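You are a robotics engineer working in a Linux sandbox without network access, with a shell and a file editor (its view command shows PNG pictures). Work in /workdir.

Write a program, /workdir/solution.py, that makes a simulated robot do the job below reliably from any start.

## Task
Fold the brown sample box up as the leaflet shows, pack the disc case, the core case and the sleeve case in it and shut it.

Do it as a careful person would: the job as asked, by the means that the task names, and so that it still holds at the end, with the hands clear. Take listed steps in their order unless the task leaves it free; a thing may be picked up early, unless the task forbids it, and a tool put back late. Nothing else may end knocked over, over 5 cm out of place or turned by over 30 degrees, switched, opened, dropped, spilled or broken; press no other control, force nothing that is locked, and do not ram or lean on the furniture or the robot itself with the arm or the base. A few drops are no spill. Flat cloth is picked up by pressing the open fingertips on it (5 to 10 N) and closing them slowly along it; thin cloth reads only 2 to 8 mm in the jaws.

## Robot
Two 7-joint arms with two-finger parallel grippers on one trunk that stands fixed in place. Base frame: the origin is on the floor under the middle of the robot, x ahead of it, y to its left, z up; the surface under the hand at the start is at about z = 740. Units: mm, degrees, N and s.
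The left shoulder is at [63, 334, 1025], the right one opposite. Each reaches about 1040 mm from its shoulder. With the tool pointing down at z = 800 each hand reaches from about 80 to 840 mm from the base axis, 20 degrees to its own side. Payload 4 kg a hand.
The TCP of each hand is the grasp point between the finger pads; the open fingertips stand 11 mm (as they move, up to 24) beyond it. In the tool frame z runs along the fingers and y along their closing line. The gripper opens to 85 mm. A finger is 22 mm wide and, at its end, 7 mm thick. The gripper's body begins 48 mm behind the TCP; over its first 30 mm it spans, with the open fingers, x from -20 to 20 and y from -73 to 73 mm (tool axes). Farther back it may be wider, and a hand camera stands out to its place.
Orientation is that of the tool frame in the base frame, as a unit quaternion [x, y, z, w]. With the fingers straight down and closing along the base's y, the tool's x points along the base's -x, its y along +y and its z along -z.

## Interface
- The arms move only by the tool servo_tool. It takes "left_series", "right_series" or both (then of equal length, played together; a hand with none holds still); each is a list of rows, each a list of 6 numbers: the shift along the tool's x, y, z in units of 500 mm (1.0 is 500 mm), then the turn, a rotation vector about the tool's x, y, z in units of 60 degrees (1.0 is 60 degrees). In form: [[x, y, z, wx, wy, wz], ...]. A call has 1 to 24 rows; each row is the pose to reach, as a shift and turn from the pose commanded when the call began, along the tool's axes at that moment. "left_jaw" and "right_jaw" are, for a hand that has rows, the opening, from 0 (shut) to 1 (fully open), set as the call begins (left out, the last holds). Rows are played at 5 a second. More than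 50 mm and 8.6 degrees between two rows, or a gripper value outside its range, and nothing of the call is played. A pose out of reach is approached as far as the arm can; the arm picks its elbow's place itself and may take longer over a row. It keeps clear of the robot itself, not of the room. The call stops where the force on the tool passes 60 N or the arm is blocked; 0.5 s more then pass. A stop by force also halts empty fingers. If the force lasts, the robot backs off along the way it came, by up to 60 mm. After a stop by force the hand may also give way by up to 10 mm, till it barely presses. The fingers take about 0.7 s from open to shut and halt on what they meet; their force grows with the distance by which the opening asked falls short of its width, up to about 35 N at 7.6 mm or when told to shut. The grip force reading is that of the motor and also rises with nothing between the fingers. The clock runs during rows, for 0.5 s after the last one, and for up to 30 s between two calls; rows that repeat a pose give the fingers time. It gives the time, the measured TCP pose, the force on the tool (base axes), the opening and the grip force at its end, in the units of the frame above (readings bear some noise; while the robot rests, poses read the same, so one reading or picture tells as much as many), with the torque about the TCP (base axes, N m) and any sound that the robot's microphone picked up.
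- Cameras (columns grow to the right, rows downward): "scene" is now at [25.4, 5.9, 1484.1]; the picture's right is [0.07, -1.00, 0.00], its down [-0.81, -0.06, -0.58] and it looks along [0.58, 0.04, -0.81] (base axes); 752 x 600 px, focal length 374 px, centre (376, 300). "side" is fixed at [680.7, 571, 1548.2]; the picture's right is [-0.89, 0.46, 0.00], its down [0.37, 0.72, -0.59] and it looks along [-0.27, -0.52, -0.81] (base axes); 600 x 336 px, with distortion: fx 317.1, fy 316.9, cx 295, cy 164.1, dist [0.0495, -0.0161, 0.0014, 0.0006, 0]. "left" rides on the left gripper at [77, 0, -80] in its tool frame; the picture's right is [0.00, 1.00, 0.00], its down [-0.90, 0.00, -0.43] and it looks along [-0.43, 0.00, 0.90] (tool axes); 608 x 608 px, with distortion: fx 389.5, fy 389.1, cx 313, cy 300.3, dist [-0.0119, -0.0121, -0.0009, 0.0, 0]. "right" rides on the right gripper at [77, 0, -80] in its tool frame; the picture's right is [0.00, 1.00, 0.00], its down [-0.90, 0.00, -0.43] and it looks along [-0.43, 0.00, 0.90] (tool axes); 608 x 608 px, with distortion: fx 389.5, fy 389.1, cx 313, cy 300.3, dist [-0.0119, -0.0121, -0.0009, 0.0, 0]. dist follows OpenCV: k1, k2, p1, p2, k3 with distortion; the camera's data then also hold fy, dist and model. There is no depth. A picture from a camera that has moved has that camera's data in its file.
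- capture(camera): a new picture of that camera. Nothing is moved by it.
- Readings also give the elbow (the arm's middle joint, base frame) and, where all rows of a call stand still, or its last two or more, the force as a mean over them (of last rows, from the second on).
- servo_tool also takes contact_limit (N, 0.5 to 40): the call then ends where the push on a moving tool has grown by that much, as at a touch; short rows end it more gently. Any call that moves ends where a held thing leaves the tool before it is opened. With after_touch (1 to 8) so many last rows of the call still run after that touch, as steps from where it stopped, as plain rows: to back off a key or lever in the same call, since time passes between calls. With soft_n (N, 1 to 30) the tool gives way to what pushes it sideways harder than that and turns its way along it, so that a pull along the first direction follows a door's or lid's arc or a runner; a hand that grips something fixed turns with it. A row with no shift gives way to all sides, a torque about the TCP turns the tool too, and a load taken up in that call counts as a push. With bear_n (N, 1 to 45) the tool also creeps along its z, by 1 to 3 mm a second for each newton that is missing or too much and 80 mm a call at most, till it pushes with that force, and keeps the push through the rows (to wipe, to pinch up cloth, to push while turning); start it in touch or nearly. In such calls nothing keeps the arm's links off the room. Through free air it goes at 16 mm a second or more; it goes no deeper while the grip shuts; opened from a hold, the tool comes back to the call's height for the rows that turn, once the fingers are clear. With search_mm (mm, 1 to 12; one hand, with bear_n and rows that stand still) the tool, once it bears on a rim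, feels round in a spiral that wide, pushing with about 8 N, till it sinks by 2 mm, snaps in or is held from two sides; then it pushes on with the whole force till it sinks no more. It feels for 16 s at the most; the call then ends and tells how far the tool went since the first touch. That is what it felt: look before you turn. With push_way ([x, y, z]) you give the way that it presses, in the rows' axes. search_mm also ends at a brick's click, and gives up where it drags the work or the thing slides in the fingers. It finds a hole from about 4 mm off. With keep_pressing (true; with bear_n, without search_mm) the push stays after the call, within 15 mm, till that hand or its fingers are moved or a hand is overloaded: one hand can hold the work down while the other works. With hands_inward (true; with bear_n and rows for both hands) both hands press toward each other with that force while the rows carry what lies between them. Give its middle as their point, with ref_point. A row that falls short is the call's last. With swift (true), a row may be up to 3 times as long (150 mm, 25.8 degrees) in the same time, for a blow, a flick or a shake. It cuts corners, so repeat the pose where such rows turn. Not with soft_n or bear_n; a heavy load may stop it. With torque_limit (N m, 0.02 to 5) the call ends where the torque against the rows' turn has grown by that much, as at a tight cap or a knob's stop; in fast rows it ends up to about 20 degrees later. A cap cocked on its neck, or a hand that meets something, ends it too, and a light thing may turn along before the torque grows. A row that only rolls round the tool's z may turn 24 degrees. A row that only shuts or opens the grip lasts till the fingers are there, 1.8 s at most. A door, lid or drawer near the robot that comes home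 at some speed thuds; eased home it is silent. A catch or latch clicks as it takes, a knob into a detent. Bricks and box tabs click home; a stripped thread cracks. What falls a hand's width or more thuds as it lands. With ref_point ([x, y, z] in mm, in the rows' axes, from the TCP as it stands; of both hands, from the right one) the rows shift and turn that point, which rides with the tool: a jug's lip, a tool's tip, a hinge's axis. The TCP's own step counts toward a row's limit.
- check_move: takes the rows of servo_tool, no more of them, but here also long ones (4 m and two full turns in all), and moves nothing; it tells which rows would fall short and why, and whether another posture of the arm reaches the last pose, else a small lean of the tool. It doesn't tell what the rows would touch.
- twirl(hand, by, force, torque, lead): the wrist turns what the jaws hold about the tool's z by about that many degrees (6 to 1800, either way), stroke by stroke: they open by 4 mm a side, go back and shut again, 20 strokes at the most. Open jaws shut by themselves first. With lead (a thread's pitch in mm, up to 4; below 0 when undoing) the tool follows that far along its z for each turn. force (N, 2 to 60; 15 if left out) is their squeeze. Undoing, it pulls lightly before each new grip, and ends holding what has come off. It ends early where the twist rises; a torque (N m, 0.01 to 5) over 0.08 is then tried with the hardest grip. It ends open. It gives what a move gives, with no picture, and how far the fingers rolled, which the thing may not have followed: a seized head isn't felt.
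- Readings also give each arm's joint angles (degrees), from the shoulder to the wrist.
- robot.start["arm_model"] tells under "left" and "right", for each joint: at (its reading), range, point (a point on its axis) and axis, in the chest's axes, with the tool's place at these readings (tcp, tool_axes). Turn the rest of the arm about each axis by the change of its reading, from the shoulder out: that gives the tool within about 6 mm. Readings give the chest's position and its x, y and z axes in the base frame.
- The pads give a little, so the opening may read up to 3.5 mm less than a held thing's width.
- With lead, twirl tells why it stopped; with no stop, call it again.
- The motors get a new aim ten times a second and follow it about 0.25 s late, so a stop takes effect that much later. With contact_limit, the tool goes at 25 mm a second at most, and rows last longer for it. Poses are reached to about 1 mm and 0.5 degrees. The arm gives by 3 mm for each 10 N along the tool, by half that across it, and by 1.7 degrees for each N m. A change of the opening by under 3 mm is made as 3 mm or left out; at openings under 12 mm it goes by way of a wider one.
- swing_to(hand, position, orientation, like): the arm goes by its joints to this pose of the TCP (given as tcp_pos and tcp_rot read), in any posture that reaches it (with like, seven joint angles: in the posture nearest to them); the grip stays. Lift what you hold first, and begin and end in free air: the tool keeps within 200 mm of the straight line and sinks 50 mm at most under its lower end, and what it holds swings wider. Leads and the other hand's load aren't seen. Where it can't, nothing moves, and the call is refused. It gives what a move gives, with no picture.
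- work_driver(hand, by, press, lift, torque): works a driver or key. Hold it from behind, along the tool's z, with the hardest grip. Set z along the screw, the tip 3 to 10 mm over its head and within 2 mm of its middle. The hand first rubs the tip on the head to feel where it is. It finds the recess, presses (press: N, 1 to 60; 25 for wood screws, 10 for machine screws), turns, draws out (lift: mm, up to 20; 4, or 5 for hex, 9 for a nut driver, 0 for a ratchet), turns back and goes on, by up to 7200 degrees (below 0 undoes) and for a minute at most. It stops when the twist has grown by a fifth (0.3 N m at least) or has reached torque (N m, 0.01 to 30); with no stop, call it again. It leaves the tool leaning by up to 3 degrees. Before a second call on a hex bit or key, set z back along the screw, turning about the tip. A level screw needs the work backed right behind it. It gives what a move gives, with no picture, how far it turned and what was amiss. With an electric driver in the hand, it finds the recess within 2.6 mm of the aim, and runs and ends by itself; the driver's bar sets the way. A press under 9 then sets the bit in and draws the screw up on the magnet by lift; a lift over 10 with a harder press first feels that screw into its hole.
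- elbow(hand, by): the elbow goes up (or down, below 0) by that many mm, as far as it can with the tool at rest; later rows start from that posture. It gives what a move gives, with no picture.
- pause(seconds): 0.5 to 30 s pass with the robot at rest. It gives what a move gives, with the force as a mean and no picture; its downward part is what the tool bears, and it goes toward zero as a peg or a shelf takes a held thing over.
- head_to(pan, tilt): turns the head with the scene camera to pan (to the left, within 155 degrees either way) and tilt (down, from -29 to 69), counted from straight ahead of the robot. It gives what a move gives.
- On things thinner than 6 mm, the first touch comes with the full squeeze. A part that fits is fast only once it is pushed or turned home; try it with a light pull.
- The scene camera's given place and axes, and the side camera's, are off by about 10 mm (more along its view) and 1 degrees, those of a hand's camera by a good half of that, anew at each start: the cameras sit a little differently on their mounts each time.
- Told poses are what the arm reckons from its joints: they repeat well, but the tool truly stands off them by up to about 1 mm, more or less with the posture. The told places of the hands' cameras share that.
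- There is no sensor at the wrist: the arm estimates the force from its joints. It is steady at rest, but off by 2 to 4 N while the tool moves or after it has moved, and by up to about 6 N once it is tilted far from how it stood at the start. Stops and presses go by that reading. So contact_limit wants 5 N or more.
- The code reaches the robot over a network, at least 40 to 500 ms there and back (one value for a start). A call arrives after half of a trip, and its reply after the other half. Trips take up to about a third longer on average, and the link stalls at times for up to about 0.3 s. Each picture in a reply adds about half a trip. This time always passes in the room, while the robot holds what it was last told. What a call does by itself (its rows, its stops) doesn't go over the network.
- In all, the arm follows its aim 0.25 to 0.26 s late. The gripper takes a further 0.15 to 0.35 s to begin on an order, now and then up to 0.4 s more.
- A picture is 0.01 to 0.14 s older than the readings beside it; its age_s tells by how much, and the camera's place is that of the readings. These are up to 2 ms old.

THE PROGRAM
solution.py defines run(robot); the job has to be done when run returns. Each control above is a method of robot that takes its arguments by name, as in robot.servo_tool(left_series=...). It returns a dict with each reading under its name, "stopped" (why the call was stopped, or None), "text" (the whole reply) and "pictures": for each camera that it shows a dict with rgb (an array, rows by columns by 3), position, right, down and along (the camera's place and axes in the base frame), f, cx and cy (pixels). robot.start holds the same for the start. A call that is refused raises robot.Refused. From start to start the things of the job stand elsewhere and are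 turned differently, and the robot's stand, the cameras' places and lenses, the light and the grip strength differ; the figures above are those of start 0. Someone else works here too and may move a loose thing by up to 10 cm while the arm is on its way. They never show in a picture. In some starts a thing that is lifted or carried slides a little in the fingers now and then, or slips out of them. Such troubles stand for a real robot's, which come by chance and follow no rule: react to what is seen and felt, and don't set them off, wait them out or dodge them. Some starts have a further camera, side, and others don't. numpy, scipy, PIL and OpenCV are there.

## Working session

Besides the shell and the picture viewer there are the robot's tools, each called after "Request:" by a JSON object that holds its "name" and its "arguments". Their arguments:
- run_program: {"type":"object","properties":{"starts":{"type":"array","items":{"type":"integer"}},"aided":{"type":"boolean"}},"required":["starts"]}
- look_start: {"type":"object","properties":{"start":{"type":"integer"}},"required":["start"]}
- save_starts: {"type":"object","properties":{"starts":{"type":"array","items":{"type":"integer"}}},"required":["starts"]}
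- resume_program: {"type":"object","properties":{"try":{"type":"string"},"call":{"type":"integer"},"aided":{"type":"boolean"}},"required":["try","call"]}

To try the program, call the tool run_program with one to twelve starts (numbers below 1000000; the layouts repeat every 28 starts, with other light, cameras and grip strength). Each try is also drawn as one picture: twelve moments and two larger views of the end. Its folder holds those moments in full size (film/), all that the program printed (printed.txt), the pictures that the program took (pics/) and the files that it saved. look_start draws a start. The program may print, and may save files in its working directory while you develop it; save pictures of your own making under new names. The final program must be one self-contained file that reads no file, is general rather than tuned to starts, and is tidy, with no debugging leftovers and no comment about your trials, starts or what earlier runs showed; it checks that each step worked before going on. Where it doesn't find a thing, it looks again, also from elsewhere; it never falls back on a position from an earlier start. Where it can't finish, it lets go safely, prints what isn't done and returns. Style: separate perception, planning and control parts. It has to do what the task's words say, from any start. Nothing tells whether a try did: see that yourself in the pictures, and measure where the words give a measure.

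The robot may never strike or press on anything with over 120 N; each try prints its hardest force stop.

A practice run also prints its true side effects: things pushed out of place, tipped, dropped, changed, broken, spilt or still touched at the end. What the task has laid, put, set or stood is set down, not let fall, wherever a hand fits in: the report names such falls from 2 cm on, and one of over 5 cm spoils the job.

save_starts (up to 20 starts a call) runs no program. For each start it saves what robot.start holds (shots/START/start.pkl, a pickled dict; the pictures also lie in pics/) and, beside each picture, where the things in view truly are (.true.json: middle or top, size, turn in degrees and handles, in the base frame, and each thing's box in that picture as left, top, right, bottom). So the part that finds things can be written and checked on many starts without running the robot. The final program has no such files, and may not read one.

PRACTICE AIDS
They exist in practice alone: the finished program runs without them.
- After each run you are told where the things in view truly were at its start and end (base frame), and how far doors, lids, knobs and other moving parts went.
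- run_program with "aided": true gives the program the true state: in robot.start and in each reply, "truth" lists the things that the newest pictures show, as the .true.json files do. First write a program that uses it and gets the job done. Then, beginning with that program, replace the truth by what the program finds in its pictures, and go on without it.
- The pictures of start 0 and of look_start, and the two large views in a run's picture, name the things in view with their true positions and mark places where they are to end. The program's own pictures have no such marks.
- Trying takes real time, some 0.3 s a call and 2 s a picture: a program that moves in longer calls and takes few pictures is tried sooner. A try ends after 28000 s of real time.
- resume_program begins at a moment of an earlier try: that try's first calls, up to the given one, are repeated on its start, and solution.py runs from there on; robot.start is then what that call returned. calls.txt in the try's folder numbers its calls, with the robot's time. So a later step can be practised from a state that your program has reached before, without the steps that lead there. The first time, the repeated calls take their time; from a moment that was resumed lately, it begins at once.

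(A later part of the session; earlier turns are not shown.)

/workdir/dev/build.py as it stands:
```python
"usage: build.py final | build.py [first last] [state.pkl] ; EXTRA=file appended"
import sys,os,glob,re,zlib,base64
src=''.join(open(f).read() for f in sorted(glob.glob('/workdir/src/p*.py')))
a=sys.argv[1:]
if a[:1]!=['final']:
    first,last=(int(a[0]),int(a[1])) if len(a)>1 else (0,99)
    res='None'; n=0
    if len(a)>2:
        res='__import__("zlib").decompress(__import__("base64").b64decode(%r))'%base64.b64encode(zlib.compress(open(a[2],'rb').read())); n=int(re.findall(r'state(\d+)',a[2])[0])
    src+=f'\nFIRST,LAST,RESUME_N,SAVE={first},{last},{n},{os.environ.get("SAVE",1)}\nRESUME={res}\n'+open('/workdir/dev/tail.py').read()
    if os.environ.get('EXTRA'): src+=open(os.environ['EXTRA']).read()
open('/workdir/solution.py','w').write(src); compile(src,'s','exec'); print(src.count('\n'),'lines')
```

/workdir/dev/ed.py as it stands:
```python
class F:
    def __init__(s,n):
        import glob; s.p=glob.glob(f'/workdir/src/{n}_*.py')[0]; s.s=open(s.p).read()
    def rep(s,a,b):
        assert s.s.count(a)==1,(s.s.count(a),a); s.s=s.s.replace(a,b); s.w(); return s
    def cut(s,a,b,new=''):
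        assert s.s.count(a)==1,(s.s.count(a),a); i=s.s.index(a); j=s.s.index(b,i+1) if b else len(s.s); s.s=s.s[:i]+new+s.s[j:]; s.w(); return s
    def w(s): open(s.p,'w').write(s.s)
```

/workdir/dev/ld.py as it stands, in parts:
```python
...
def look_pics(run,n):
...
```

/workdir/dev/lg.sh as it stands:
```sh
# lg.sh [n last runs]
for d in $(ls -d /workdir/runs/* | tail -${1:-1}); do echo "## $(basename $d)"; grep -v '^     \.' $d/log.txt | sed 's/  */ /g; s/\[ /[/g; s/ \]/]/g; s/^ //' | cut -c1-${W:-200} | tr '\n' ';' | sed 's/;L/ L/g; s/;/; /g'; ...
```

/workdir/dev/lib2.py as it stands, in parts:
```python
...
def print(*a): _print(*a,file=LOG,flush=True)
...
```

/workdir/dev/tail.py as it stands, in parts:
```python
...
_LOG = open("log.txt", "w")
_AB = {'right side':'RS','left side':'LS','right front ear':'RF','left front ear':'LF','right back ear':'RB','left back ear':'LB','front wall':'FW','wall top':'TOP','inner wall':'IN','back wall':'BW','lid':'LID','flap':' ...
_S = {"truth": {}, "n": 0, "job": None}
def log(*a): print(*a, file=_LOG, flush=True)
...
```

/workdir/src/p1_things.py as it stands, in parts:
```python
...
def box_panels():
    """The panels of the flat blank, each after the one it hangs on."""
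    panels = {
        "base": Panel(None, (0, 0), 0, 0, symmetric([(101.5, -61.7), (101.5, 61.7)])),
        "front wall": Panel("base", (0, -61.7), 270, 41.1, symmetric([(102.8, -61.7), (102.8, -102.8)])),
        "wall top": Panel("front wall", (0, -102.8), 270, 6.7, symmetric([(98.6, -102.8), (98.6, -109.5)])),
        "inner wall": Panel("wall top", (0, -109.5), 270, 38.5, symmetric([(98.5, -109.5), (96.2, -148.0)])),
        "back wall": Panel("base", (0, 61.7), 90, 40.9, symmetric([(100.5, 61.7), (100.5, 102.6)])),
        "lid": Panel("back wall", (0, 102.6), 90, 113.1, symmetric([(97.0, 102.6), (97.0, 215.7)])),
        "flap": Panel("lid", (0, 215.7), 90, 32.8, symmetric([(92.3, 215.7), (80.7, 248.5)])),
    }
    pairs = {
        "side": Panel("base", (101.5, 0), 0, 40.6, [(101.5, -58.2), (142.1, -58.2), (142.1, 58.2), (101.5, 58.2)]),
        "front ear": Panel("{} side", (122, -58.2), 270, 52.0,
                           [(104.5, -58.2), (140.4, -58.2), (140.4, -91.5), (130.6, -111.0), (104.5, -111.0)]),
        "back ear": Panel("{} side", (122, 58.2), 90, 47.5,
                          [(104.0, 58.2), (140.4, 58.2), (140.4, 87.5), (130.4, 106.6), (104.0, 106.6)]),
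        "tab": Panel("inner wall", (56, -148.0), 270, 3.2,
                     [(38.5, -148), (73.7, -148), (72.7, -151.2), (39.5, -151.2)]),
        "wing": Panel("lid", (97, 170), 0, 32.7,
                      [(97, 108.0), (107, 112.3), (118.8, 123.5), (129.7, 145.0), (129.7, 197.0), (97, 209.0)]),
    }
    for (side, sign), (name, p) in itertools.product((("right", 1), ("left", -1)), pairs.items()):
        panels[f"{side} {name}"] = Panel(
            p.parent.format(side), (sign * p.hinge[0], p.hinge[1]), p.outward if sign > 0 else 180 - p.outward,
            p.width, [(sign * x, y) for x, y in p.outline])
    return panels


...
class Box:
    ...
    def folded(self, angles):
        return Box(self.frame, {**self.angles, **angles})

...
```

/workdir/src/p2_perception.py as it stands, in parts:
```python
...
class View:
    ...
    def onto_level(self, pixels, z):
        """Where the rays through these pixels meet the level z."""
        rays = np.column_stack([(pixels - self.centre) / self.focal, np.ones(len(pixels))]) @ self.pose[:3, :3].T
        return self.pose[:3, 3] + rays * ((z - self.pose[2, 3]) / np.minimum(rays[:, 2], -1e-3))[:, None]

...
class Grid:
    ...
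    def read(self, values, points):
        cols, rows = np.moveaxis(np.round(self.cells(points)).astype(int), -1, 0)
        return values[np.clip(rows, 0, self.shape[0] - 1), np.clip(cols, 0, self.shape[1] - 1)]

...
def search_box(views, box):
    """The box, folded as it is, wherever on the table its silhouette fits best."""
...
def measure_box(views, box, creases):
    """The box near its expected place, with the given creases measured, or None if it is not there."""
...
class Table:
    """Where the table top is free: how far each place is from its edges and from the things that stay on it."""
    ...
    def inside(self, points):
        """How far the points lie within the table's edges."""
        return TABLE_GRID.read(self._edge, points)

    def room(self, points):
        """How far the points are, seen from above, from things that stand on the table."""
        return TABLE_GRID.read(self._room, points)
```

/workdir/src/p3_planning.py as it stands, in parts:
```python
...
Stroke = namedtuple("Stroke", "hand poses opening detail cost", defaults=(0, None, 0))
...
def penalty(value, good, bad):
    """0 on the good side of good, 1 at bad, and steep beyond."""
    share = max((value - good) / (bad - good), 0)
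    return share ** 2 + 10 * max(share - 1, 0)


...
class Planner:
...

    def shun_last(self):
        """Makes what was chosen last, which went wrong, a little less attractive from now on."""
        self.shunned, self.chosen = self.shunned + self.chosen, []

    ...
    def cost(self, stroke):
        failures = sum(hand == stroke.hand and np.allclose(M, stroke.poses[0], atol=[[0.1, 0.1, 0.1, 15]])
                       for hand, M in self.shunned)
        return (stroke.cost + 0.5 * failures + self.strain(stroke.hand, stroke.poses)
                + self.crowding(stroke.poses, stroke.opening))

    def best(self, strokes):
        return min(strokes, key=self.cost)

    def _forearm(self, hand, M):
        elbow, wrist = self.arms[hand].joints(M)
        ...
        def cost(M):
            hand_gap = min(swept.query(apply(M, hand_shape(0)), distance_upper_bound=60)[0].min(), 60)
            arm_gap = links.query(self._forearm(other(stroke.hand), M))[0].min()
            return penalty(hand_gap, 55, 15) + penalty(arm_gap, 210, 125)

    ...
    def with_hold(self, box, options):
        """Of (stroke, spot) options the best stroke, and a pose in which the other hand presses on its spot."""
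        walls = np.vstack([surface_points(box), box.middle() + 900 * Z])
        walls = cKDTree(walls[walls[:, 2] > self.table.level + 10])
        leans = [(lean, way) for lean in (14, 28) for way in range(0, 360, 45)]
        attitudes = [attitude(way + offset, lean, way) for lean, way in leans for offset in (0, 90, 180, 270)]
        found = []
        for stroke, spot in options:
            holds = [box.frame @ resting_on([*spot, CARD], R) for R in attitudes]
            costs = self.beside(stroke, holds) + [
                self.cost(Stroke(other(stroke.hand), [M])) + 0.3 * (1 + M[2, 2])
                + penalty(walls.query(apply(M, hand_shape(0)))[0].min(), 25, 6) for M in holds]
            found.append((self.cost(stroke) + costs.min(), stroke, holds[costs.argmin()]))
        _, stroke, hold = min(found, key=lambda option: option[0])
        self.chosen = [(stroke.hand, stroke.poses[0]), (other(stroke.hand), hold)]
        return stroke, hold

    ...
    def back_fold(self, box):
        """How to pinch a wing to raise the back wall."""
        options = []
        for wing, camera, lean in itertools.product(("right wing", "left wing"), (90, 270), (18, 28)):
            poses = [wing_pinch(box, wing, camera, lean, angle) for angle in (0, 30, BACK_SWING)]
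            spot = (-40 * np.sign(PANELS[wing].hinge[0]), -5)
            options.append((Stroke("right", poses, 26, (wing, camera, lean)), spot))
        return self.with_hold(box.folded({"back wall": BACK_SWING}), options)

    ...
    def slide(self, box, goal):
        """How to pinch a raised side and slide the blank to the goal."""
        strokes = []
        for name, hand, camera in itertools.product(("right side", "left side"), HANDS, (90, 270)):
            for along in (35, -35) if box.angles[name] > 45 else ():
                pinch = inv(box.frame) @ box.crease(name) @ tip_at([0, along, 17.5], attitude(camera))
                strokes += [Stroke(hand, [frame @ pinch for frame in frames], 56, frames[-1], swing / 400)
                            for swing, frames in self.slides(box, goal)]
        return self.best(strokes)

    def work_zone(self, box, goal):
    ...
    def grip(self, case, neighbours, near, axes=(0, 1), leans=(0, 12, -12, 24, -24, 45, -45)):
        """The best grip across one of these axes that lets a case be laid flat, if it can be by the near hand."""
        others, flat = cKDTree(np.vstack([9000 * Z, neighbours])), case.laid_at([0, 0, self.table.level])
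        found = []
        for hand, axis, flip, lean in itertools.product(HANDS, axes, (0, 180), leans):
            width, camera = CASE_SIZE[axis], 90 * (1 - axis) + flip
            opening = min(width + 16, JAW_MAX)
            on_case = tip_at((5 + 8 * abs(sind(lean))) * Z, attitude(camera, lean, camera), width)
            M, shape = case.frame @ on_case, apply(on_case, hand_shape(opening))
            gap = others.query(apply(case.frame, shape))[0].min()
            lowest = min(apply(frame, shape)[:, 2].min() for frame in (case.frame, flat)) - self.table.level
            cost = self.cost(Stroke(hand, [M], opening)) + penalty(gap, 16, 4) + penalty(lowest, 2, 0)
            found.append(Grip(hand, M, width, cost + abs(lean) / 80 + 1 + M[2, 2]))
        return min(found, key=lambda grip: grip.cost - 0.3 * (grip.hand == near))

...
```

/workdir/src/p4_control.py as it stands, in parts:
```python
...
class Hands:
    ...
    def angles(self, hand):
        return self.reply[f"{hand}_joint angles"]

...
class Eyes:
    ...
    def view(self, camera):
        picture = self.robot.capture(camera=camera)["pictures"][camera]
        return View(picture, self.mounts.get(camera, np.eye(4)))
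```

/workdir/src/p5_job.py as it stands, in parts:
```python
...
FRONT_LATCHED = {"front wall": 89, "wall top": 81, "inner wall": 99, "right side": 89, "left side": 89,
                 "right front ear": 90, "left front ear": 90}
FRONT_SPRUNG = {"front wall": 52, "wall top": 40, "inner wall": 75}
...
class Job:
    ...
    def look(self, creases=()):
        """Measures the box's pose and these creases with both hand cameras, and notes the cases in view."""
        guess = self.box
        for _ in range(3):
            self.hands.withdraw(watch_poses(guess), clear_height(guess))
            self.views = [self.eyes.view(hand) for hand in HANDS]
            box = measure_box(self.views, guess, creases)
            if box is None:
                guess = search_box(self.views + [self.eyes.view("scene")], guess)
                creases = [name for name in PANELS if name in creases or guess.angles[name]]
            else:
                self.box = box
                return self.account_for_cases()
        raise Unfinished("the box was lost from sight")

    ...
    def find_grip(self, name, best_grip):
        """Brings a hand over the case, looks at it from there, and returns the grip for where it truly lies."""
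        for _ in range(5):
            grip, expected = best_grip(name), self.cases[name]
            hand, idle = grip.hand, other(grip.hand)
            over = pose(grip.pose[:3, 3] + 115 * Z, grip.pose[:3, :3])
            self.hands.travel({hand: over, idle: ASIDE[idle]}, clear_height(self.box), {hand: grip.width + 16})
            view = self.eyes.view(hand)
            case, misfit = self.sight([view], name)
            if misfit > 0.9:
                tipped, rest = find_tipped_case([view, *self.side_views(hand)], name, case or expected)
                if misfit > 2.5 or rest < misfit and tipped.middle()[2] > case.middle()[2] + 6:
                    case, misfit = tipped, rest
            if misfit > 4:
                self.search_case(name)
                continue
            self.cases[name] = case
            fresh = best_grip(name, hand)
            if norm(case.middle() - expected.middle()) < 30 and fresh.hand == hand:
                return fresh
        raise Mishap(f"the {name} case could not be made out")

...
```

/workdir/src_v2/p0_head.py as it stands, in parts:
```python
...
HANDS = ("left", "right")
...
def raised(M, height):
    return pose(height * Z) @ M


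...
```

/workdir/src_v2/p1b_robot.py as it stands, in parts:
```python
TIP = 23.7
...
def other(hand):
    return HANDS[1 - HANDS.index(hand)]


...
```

```bash
cd /workdir && W=130 bash dev/lg.sh 8
```

```text
## 060_start2016
goal [465. 55. 739.8] 180; S13 box[555 139]159 d[444 343] c[685 343] s[473 -198]; >carry disc l44; MISHAP 18 carry the disc case is not between the fingers L25 d[388 338]; >carry sleeve r44; HELD [-3.1 6.4] 0 L40 s[528 -283]; >l:RS L54 RS86; >slide; l c0.1 L63 box[466 55]-180 RS86; >l:LS L79 LS85; >l:5; >l:5 L96 RS80 LS80 RF82 LF82; >r:5; >r:5 L111 RS79 LS81 RB86 LB82; >l:IN L125 IN81; >close_front; !141 press/_seat_tabs CLICK L149 FW89 IN99; >l:RW L165 RW99; >r:LW L181 LW96; >r:FL L194 FL53; >r:LW L207 BW22; >raise_back L217 BW45; >carry disc l74; HELD [-3.3 0.] 0 L231 BW43 d[524 50]; >carry core l74 L245 BW44 c[465 51]; >carry sleeve r74; HELD [-3.6 5.] -0 L259 BW44 s[410 51]; >close_lid L278 ag0.78 BW89 LID91 FL89; END n=279 t=634 r429; 
## 060_start2017
goal [455. 55. 739.8] 180; S25 box[429 -18]-81 d[665 204] c[501 371] s[468 -322]; >r:RS L39 RS73; >slide; l c0.2 L48 box[456 56]180 RS87; >l:LS L64 LS85; >l:5; >l:5 L79 RS81 LS81 RF82 LF82; >r:5; >r:5 L94 RS81 LS80 RB86 LB83; >l:IN L108 IN81; >close_front; !124 press/_seat_tabs CLICK L132 FW89 IN99; >l:RW L148 RW99; >r:LW L164 LW96; >r:FL L177 FL54; >r:LW L190 BW22; >raise_back L200 BW43; >carry disc l74 L214 BW44 d[510 52]; >carry core l74 L228 BW43 c[455 52]; >carry sleeve r74 L243 BW43 s[400 52]; >close_lid L261 BW109 LID9 FL54; >close_lid L279 BW109 LID9 FL49; >close_lid L297 BW110 LID7 FL50; >close_lid L316 BW108 LID10 FL49; END n=321 t=831 r513; 
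## 060_start2018
goal [430. 55. 740.4] 180; S13 box[457 -13]-60 d[325 315] c[489 244] s[485 -242]; >carry core l44 L27 c[492 304]; >carry sleeve r44; HELD [0. 4.6] -0 L41 s[491 -289]; >r:RS L55 RS67; >slide; l c0.3 L65 box[430 54]180 RS86; >l:LS L81 LS84; >l:5; >l:5 L96 RS80 LS79 RF82 LF82; >r:5; >r:5 L111 RS79 LS81 RB83 LB82; >l:IN L125 IN81; >close_front; !141 press/_seat_tabs CLICK L150 FW89 IN99; >l:RW L166 RW98; >r:LW L182 LW96; >r:FL L195 FL52; >r:LW L208 BW21; >raise_back L218 BW44; >carry disc l74; HELD [0. 6.] 6 L232 BW44 d[483 45]; >carry core l74 L247 BW43 c[426 45]; >carry sleeve r74 L261 BW43 s[373 48]; >close_lid L279 BW88 LID91 FL89; END n=280 t=621 r432; 
## 060_start2019
goal [465. 55. 740.2] 180; S13 box[622 47]88 d[378 372] c[606 265] s[390 -278]; >carry core l44; HELD [0. 4.6] 0 L27 c[603 287]; >l:RS L41 RS79 c[549 334]; >slide; l c0.6 L50 box[463 56]180 RS86; >l:LS L66 LS84; >l:5; >l:5 L81 RS80 LS80 RF82 LF82; >r:5; >r:5 L96 RS80 LS80 RB84 LB82; >l:IN L110 IN82; >close_front; !126 press/_seat_tabs CLICK L135 FW90 IN99; >l:RW L151 RW99; >r:LW L167 LW96; >r:FL L180 FL55; >r:LW L194 BW23; >raise_back L204 BW43; >carry disc l74 L218 BW43 d[519 48]; >carry core l74 L232 BW42 c[463 50]; >carry sleeve r74 L246 BW43 s[408 51]; >close_lid L264 BW88 LID91 FL89; END n=265 t=668 r455; 
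## 060_start2020
goal [430. 55. 740.] 180; S13 box[446 -47]19 d[324 282] c[549 285] s[501 -377]; >l:LS L27 LS86; >slide; r c0.4 L37 box[430 54]-180 LS86; >r:RS L53 RS86; >l:5; >l:5 L68 RS81 LS81 RF82 LF82; >r:5; >r:5 L84 RS79 LS79 RB83 LB82; >l:IN L98 IN81; >close_front; !114 press/_seat_tabs CLICK L123 FW89 IN99; >l:RW L139 RW98; >r:LW L155 LW96; >r:FL L168 FL52; >r:LW L182 BW21; >raise_back L192 BW45; >carry disc r74 L206 BW43 d[484 47]; >carry core l74 L220 BW44 c[429 45]; >carry sleeve r74 L235 BW43 s[375 47]; >close_lid L253 BW89 LID91 FL89; END n=254 t=598 r408; 
## 060_start2022
goal [365. 75. 739.9] 176; S13 box[349 77]-13 d[455 409] c[284 386] s[281 -159]; >carry core l74 L27 c[331 464]; >carry sleeve l44 L41 s[301 -272]; >r:LS L56 LS86; >slide; l c0.6 L66 box[366 76]176 LS86; >r:RS L82 RS86; >r:5; >l:5 L98 RS80 LS82 RF82 LF82; >r:5; >l:5; !105 travel/approach right OOR: row 24 (row 24: the arm would meet the other arm;  short by 14.0 mm and 0.0 degrees); !110 travel/approach right OOR: row 3 (row 3: the arm would meet the other arm;  short by 30.0 mm and 0.0 degrees); !115 travel/approach right OOR: row 1 (row 1: the arm would meet the other arm;  short by 28.0 mm and 0.0 degrees); !117 let_go/until left OOR: row 1 (row 1: the arm would meet the other arm;  short by 11.0 mm and 0.0 degrees); !122 let_go/until left OOR: row 1 (row 1: the arm would meet the other arm;  short by 11.0 mm and 0.0 degrees); !127 let_go/until left OOR: row 1 (row 1: the arm would meet the other arm;  short by 11.0 mm and 0.0 degrees); !130 travel/withdraw left OOR: row 1 (row 1: the arm would meet the other arm;  short by 12.0 mm and 0.0 degrees); !135 travel/withdraw left OOR: row 1 (row 1: the arm would meet the other arm;  short by 12.0 mm and 0.0 degrees) L144 RS80 LS82 RB86 LB-7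; >r:5 L153 RS80 LS79 RB86 LB82; >l:IN L167 IN78; >close_front; !183 press/_seat_tabs CLICK L190 FW88 IN99; >l:RW L206 RW99; >r:LW c2.6,0.0,0.0 L222 LW96; >r:FL L235 FL51; >r:LW L250 BW16 LID10; >raise_back L260 BW44 LID7; >carry disc l74 L274 BW43 LID9 d[421 67]; >carry core l74 L288 BW43 LID9 c[365 70]; >carry sleeve l74 L302 BW44 LID8 s[310 75]; >close_lid L319 BW89 LID91 FL89; END n=320 t=690 r443; 
## 060_start2023
goal [465. 55. 739.8] 180; S13 box[573 -39]-31 d[377 294] c[633 340] s[378 -141]; >carry sleeve l44 L28 s[508 304]; >l:LS L42 RS9 LS86; >slide; l c0.4 L53 box[464 52]180 LS85; >r:RS L69 RS85; >l:5; >l:5 L84 RS79 LS81 RF82 LF82; >r:5; >r:5 L99 RS77 LS80 RB86 LB82; >l:IN L113 IN81; >close_front; !125 close_front/action stop 3 (left): HTL; !131 press/_seat_tabs CLICK L138 FW89 IN99; >l:RW L154 RW99; >r:LW L170 LW96; >r:FL L183 FL54; >r:LW L197 BW21; >raise_back L207 BW41 LID7; >carry disc l74 L221 BW41 LID7 d[518 46]; >carry core l74 L235 BW41 LID7 c[461 45]; >carry sleeve l74 L249 BW42 LID6 s[407 47]; >close_lid L266 BW88 LID91 FL89; END n=267 t=707 r436; 
## 060_start2024
goal [465. 55. 739.9] 180; S13 box[440 -11]-113 d[415 205] c[752 165] s[466 -248]; >carry disc l44 L27 d[413 304]; >carry sleeve r44 L41 s[459 -304]; >l:LS L55 LS71; >slide; l c0.2 L64 box[466 56]-180 LS86; >r:RS L80 RS86; >l:5; >l:5 L95 RS81 LS81 RF82 LF82; >r:5; >r:5 L110 RS80 LS80 RB82 LB82; >l:IN L124 IN80; >close_front; !136 close_front/action stop 3 (left): HTL; !141 press/_seat_tabs CLICK L148 FW88 IN99; >l:RW L164 RW98; >r:LW L180 LW96; >r:FL L193 FL52; >r:LW L205 BW17 LID7; >raise_back L215 BW40 LID11; >carry disc l74 L229 BW39 LID12 d[522 51]; !230 travel/find_grip left OOR: row 12 (row 12: joint 4 at its end;  short by 7.0 mm and 2.0 degrees); !235 travel/find_grip left OOR: row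 1 (row 1: joint 4 at its end;  short by 6.0 mm and 1.0 degrees); !240 travel/find_grip left OOR: row 1 (row 1: joint 4 at its end;  short by 12.0 mm and 3.0 degrees); MISHAP 240 find_grip ; !242 let_go/until left OOR: row 1 (row 1: joint 4 at its end;  short by 3.0 mm and 0.0 degrees); !247 let_go/until left OOR: row 1 (row 1: joint 4 at its end;  short by 5.0 mm and 1.0 degrees); !252 let_go/until left OOR: row 1 (row 1: joint 4 at its end;  short by 8.0 mm and 1.0 degrees) L257 BW39 LID13; !258 travel/find_grip left OOR: row 12 (row 12: joint 4 at its end;  short by 7.0 mm and 2.0 degrees); !263 travel/find_grip left OOR: row 1 (row 1: joint 4 at its end;  short by 5.0 mm and 1.0 degrees); !268 travel/find_grip left OOR: row 1 (row 1: joint 4 at its end;  short by 5.0 mm and 1.0 degrees); MISHAP 268 find_grip ; !270 let_go/until left OOR: row 2 (row 2: joint 4 at its end;  short by 12.0 mm and 0.0 degrees); !275 let_go/until left OOR: row 1 (row 1: joint 4 at its end;  short by 8.0 mm and 0.0 degrees); !280 let_go/until left OOR: row 1 (row 1: joint 4 at its end;  short by 7.0 mm and 1.0 degrees) L285 BW40 LID12; !286 travel/find_grip left OOR: row 12 (row 12: joint 4 at its end;  short by 8.0 mm and 2.0 degrees); !291 travel/find_grip left OOR: row 1 (row 1: joint 4 at its end;  short by 6.0 mm and 2.0 degrees); !296 travel/find_grip left OOR: row 1 (row 1: joint 4 at its end;  short by 5.0 mm and 1.0 degrees); MISHAP 296 find_grip ; !298 let_go/until left OOR: row 2 (row 2: joint 4 at its end;  short by 12.0 mm and 0.0 degrees); !303 let_go/until left OOR: row 1 (row 1: joint 4 at its end;  short by 8.0 mm and 1.0 degrees); !308 let_go/until left OOR: row 1 (row 1: joint 4 at its end;  short by 8.0 mm and 1.0 degrees) L313 BW40 LID12; !314 travel/find_grip left OOR: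 row 12 (row 12: joint 4 at its end;  short by 7.0 mm and 2.0 degrees); !319 travel/find_grip left OOR: row 1 (row 1: joint 4 at its end;  short by 6.0 mm and 1.0 degrees); !324 travel/find_grip left OOR: row 1 (row 1: joint 4 at its end;  short by 5.0 mm and 1.0 degrees); MISHAP 324 find_grip ; !326 let_go/until left OOR: row 2 (row 2: joint 4 at its end;  short by 12.0 mm and 0.0 degrees); !331 let_go/until left OOR: row 1 (row 1: joint 4 at its end;  short by 8.0 mm and 1.0 degrees); !336 let_go/until left OOR: row 1 (row 1: joint 4 at its end;  short by 7.0 mm and 1.0 degrees) L341 BW39 LID12; !342 travel/find_grip left OOR: row 12 (row 12: joint 4 at its end;  short by 7.0 mm and 2.0 degrees); !347 travel/find_grip left OOR: row 1 (row 1: joint 4 at its end;  short by 6.0 mm and 1.0 degrees); !352 travel/find_grip left OOR: row 1 (row 1: joint 4 at its end;  short by 5.0 mm and 1.0 degrees); MISHAP 352 find_grip ; !354 let_go/until left OOR: row 2 (row 2: joint 4 at its end;  short by 12.0 mm and 0.0 degrees); !359 let_go/until left OOR: row 1 (row 1: joint 4 at its end;  short by 8.0 mm and 1.0 degrees); !364 let_go/until left OOR: row 1 (row 1: joint 4 at its end;  short by 7.0 mm and 1.0 degrees) L369 BW40 LID12; !370 travel/find_grip left OOR: row 12 (row 12: joint 4 at its end;  short by 7.0 mm and 2.0 degrees); !375 travel/find_grip left OOR: row 1 (row 1: joint 4 at its end;  short by 5.0 mm and 1.0 degrees); !380 travel/find_grip left OOR: row 1 (row 1: joint 4 at its end;  short by 5.0 mm and 1.0 degrees); MISHAP 380 find_grip ; !382 let_go/until left OOR: row 2 (row 2: joint 4 at its end;  short by 12.0 mm and 0.0 degrees); !387 let_go/until left OOR: row 1 (row 1: joint 4 at its end;  short by 8.0 mm and 1.0 degrees); !392 let_go/until left OOR: row 1 (row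 1: joint 4 at its end;  short by 6.0 mm and 1.0 degrees) L397 BW39 LID12; !398 travel/find_grip left OOR: row 12 (row 12: joint 4 at its end;  short by 6.0 mm and 2.0 degrees); !403 travel/find_grip left OOR: row 1 (row 1: joint 4 at its end;  short by 5.0 mm and 1.0 degrees); !408 travel/find_grip left OOR: row 1 (row 1: joint 4 at its end;  short by 5.0 mm and 1.0 degrees); MISHAP 408 find_grip ; !410 let_go/until left OOR: row 2 (row 2: joint 4 at its end;  short by 12.0 mm and 0.0 degrees); !415 let_go/until left OOR: row 1 (row 1: joint 4 at its end;  short by 8.0 mm and 1.0 degrees); !420 let_go/until left OOR: row 1 (row 1: joint 4 at its end;  short by 7.0 mm and 1.0 degrees) L425 BW40 LID11; END n=430 t=855 r491; 
```

```bash
cd /workdir && ls runs/060_start2017/pics | grep png | tail -16 | tr '\n' ' '; cat dev/t7.py; python3 dev/t7.py 060_start2017 261 2>&1 | tail -5
```

```text
256_left.png 261_left.png 268_left.png 269_right.png 271_right.png 277_right.png 284_left.png 285_right.png 303_left.png 304_right.png 323_left.png 324_right.png 342_left.png 343_right.png 362_left.png 363_right.png exec(open('/workdir/dev/ld.py').read())
run=sys.argv[1]; rows=[]
for n in map(int,sys.argv[2:]):
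    ps,vs,st=look_pics(run,n); b=st['box']; ims=[]
    for p,v in zip(ps,vs):
        im=overlay(p,v,b.solids() if os.environ.get('S') else [],1)
        shape=v.silhouette(b.solids()); outline=shape&grown(~shape,1)
        im[outline]=(255,0,255); im[tuple(np.round(v.rim).astype(int).T[::-1])]=(0,255,255); ims.append(im[:430])
    rows.append(np.hstack(ims))
cv2.imwrite('/workdir/pics/m.png',np.vstack(rows)[...,::-1])
```

View /workdir/pics/m.png

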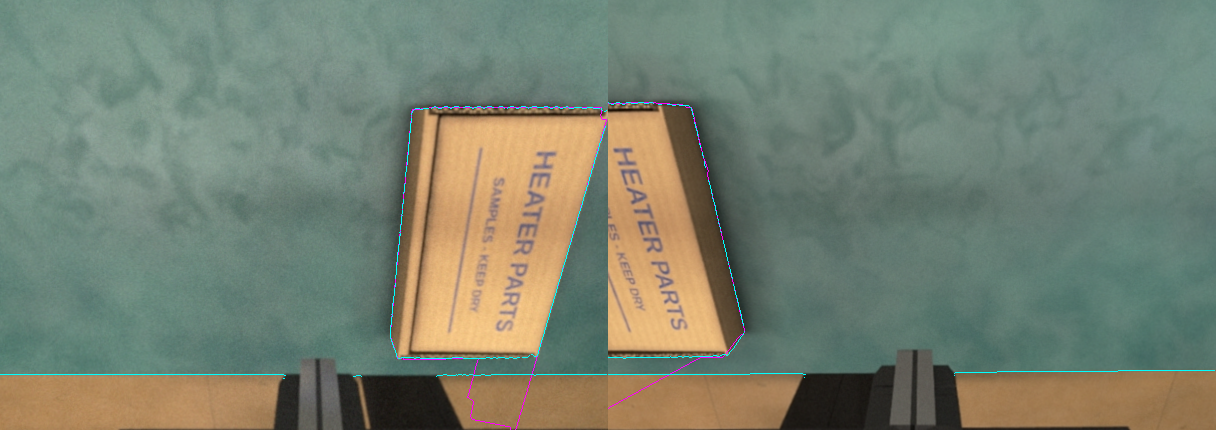

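```bash
cd /workdir && python3 - <<'E'
exec(open('/workdir/dev/ed.py').read())
F('p2').rep('''    def room(self, points):''','''    def without_floor(self, view):
        """The view with no card noted beyond the table's edges, where the floor may have the same colour."""
        rows, cols = np.nonzero(view.card)
        view.card[rows, cols] = self.inside(view.onto_level(np.column_stack([cols, rows]), self.level)) > 4
        return view

    def room(self, points):''')
f=F('p3')
f.rep('''    def shun_last(self):''','''    def choose(self, poses):
        """Notes the pose for each hand with which the next action begins."""
        self.chosen = list(poses.items())

    def shun_last(self):''')
f.rep('''        self.chosen = [(stroke.hand, stroke.poses[0]), (other(stroke.hand), hold)]
''','''        self.choose({stroke.hand: stroke.poses[0], other(stroke.hand): hold})
''')
f.rep('''        return self.best(strokes)
''','''        stroke = min(strokes, key=self.cost)
        self.choose({stroke.hand: stroke.poses[0]})
        return stroke
''')
f.rep('''    def best(self, strokes):
        return min(strokes, key=self.cost)

''','')
f.rep('''self.cost(Stroke(hand, [M], opening)) + penalty(gap, 16, 4) + penalty(lowest, 2, 0)''','''self.cost(Stroke(hand, [M, raised(M, 170)], opening)) + penalty(gap, 16, 4) + penalty(lowest, 2, 0)''')
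f=F('p5')
f.rep('''            self.views = [self.eyes.view(hand) for hand in HANDS]
            box =''','''            self.views = [self.table.without_floor(self.eyes.view(hand)) for hand in HANDS]
            box =''')
f.rep('''search_box(self.views + [self.eyes.view("scene")], guess)''','''search_box(self.views + [self.table.without_floor(self.eyes.view("scene"))], guess)''')
f.rep('''            hand, idle = grip.hand, other(grip.hand)
''','''            hand, idle = grip.hand, other(grip.hand)
            self.planner.choose({hand: grip.pose})
''')
E
grep -n "\.best(" src/*.py; cat dev/ld.py | head -40
```

```text
import sys,pickle,json,glob,time,os
exec(''.join(open(f).read() for f in sorted(glob.glob('/workdir/src/p*.py'))))
np.set_printoptions(precision=1,suppress=True,linewidth=170)
def pic(f):
    d=json.load(open(f[:-4]+'.json')); d['rgb']=cv2.imread(f)[...,::-1]; return d
def pics(run,cam): return [pic(f) for f in sorted(glob.glob(glob.glob(f'/workdir/runs/{run}*')[0]+f'/pics/*_{cam}.png'))]
def state(run,n):
    d=pickle.load(open(glob.glob(f'/workdir/runs/{run}*')[0]+f'/state{n}.pkl','rb')); d['box']=Box(**d['box']); d['cases']={k:Case(v[0]) for k,v in d['cases'].items()}; return d
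def overlay(p,v,solids,s=1):
    lens=np.array([[v.focal[0],0,v.centre[0]],[0,v.focal[1],v.centre[1]],[0,0,1]])
    im=cv2.undistort(np.ascontiguousarray(p['rgb']),lens,np.array(p.get('dist',np.zeros(5)),float)); im=cv2.resize(im,None,fx=s,fy=s,interpolation=cv2.INTER_CUBIC)
    for h in v.hulls(solids): cv2.polylines(im,[np.round(((h+.5)*s-.5)*8).astype(np.int32)],True,(255,0,255),1,cv2.LINE_AA,3)
    return im
def shot(s):
    d=pickle.load(open(f'/workdir/shots/{s}/start.pkl','rb'))
    th={t['name']:t for f in glob.glob(f'/workdir/shots/{s}/pics/*.true.json') for t in json.load(open(f))['things']}
    v=View(d['pictures']['scene']); T=th['brown sample box']; tb=Box(flat_pose(*T['centre'][:2],740,T['yaw']))
    b=refine_box([v],tb,[],(10,4,1.5)); v.pose=tb.frame@inv(b.frame)@v.pose
    cs={n:Case(flat_pose(*th[n+' case']['centre'][:2],740,th[n+' case']['yaw'])) for n in CASES}
    tab=Table(v,740,[tb,*cs.values()]); chest=pose(d['chest position'],np.transpose(d['chest axes']))
    return tb,cs,Planner({h:Arm(d['arm_model'][h],chest) for h in HANDS},tab)
def look_pics(run,n):
    "the two hand pictures of the look that ended at call n"
    d=glob.glob(f'/workdir/runs/{run}*')[0]
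    fs=[f for f in sorted(glob.glob(d+'/pics/*.png')) if not os.path.basename(f).startswith('000')]
    ps=[pic(f) for f in fs]; st=state(run,n)
    caps=[int(l.split()[0].rstrip(':.')) for l in open(d+'/calls.txt') if 'capture' in l]
    caps=caps[-len(fs):]
    ps=[ps[caps.index(k)] for k in (n-1,n)]
    return ps,[View(p,st['mounts'][h]) for p,h in zip(ps,HANDS)],st
```

```bash
cd /workdir && nproc && cat > dev/t20.py <<'E'
exec(open('/workdir/dev/ld.py').read())
from multiprocessing import Pool
cv2.setNumThreads(1)
AB={'RS':'right side','LS':'left side','RF':'right front ear','LF':'left front ear','RB':'right back ear','LB':'left back ear','FW':'front wall','IN':'inner wall','BW':'back wall','LID':'lid','FL':'flap','RW':'right wing','LW':'left wing'}
jobs=[]
for pat in sys.argv[1:]:
  for d in sorted(glob.glob(f'/workdir/runs/{pat}*')):
    for l in open(d+'/log.txt'):
        m=re.match(r'L(\d+) ',l)
        cr=[AB[a] for a in re.findall(r' ([A-Z]{2,3})-?\d',l) if a in AB]
        if m and cr: jobs.append((os.path.basename(d),int(m[1]),cr))
def one(j):
    run,n,cr=j
    try: ps,vs,st=look_pics(run,n)
    except Exception as e: return None
    if 'back wall' in cr and 'lid' not in cr: cr=cr+['lid']
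    t=Table.__new__(Table); t.__dict__=st['table']; b=st['box']; vs=[t.without_floor(v) for v in vs]
    shut='lid' in cr and 'flap' in cr
    if shut: b=b.folded({'back wall':88,'lid':91,'flap':89})
    guesses=[b]
    if 'lid' in cr: guesses.append(b.folded({'back wall':43,'lid':10} if shut else {'back wall':88,'lid':91}))
    else: guesses.append(b.folded({cr[-1]:0 if b.angles[cr[-1]]>30 else 85}))
    out=[]
    for i,g in enumerate(guesses):
        r=measure_box(vs,g,cr)
        if r is None: out.append(f'{i}:None'); continue
        bad=[f'{k} {b.angles[k]:.0f}->{r.angles[k]:.0f}' for k in cr if abs(r.angles[k]-b.angles[k])>(6 if i==0 else 15)]
        if bad: out.append(f'{i}:'+','.join(bad))
    return run[4:]+f'/{n}',out
with Pool(int(os.environ.get('P',4))) as p: res=[r for r in p.map(one,jobs,1) if r]
print(len(jobs),len(res))
import collections
c=collections.Counter()
for n,o in res:
    for x in o:
        if x[0]=='0' or 'None' in x: print(n,x)
        else: c[re.sub(r' -?\d+->-?\d+','',x)]+=1
print(c)
print([ (n,x) for n,o in res for x in o if x[0]=='1' and ('lid' in x or 'back wall' in x)][:12])
E
time OMP_NUM_THREADS=1 OPENBLAS_NUM_THREADS=1 P=$(nproc) python3 dev/t20.py 060_ 055_start2 2>&1 | tail -30
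```

```text
2
214 214
Counter({'1:left front ear': 14, '1:left back ear': 14, '1:inner wall': 14, '1:flap': 4, '1:left wing': 1})
[]
real	6m1.636s
user	5m56.209s
sys	0m3.365s
```

```bash
cd /workdir && python3 dev/build.py
cat > dev/lg2.sh <<'E'
# terse: only the unusual parts of the last n runs
for d in $(ls -d /workdir/runs/* | tail -${1:-1}); do echo -n "## $(basename $d): "; grep -v '^     \.' $d/log.txt | grep -E '^!|MISHAP|>carry|>search|TIP|SWING|END|ag0\.[0-6]|ERR|>close_lid|LID9|c[0-9]\.' | grep -v CLICK | sed 's/  */ /g; s/\[ /[/g; s/ \]/]/g; s/^ //; s/>carry //; s/ (row [0-9]*:/(/' | cut -c1-${W:-90} | head -${H:-22} | tr '\n' ';' | sed 's/;/; /g'; echo " looks=$(grep -c '^L' $d/log.txt)"; done
E
```

```text
1941 lines
```

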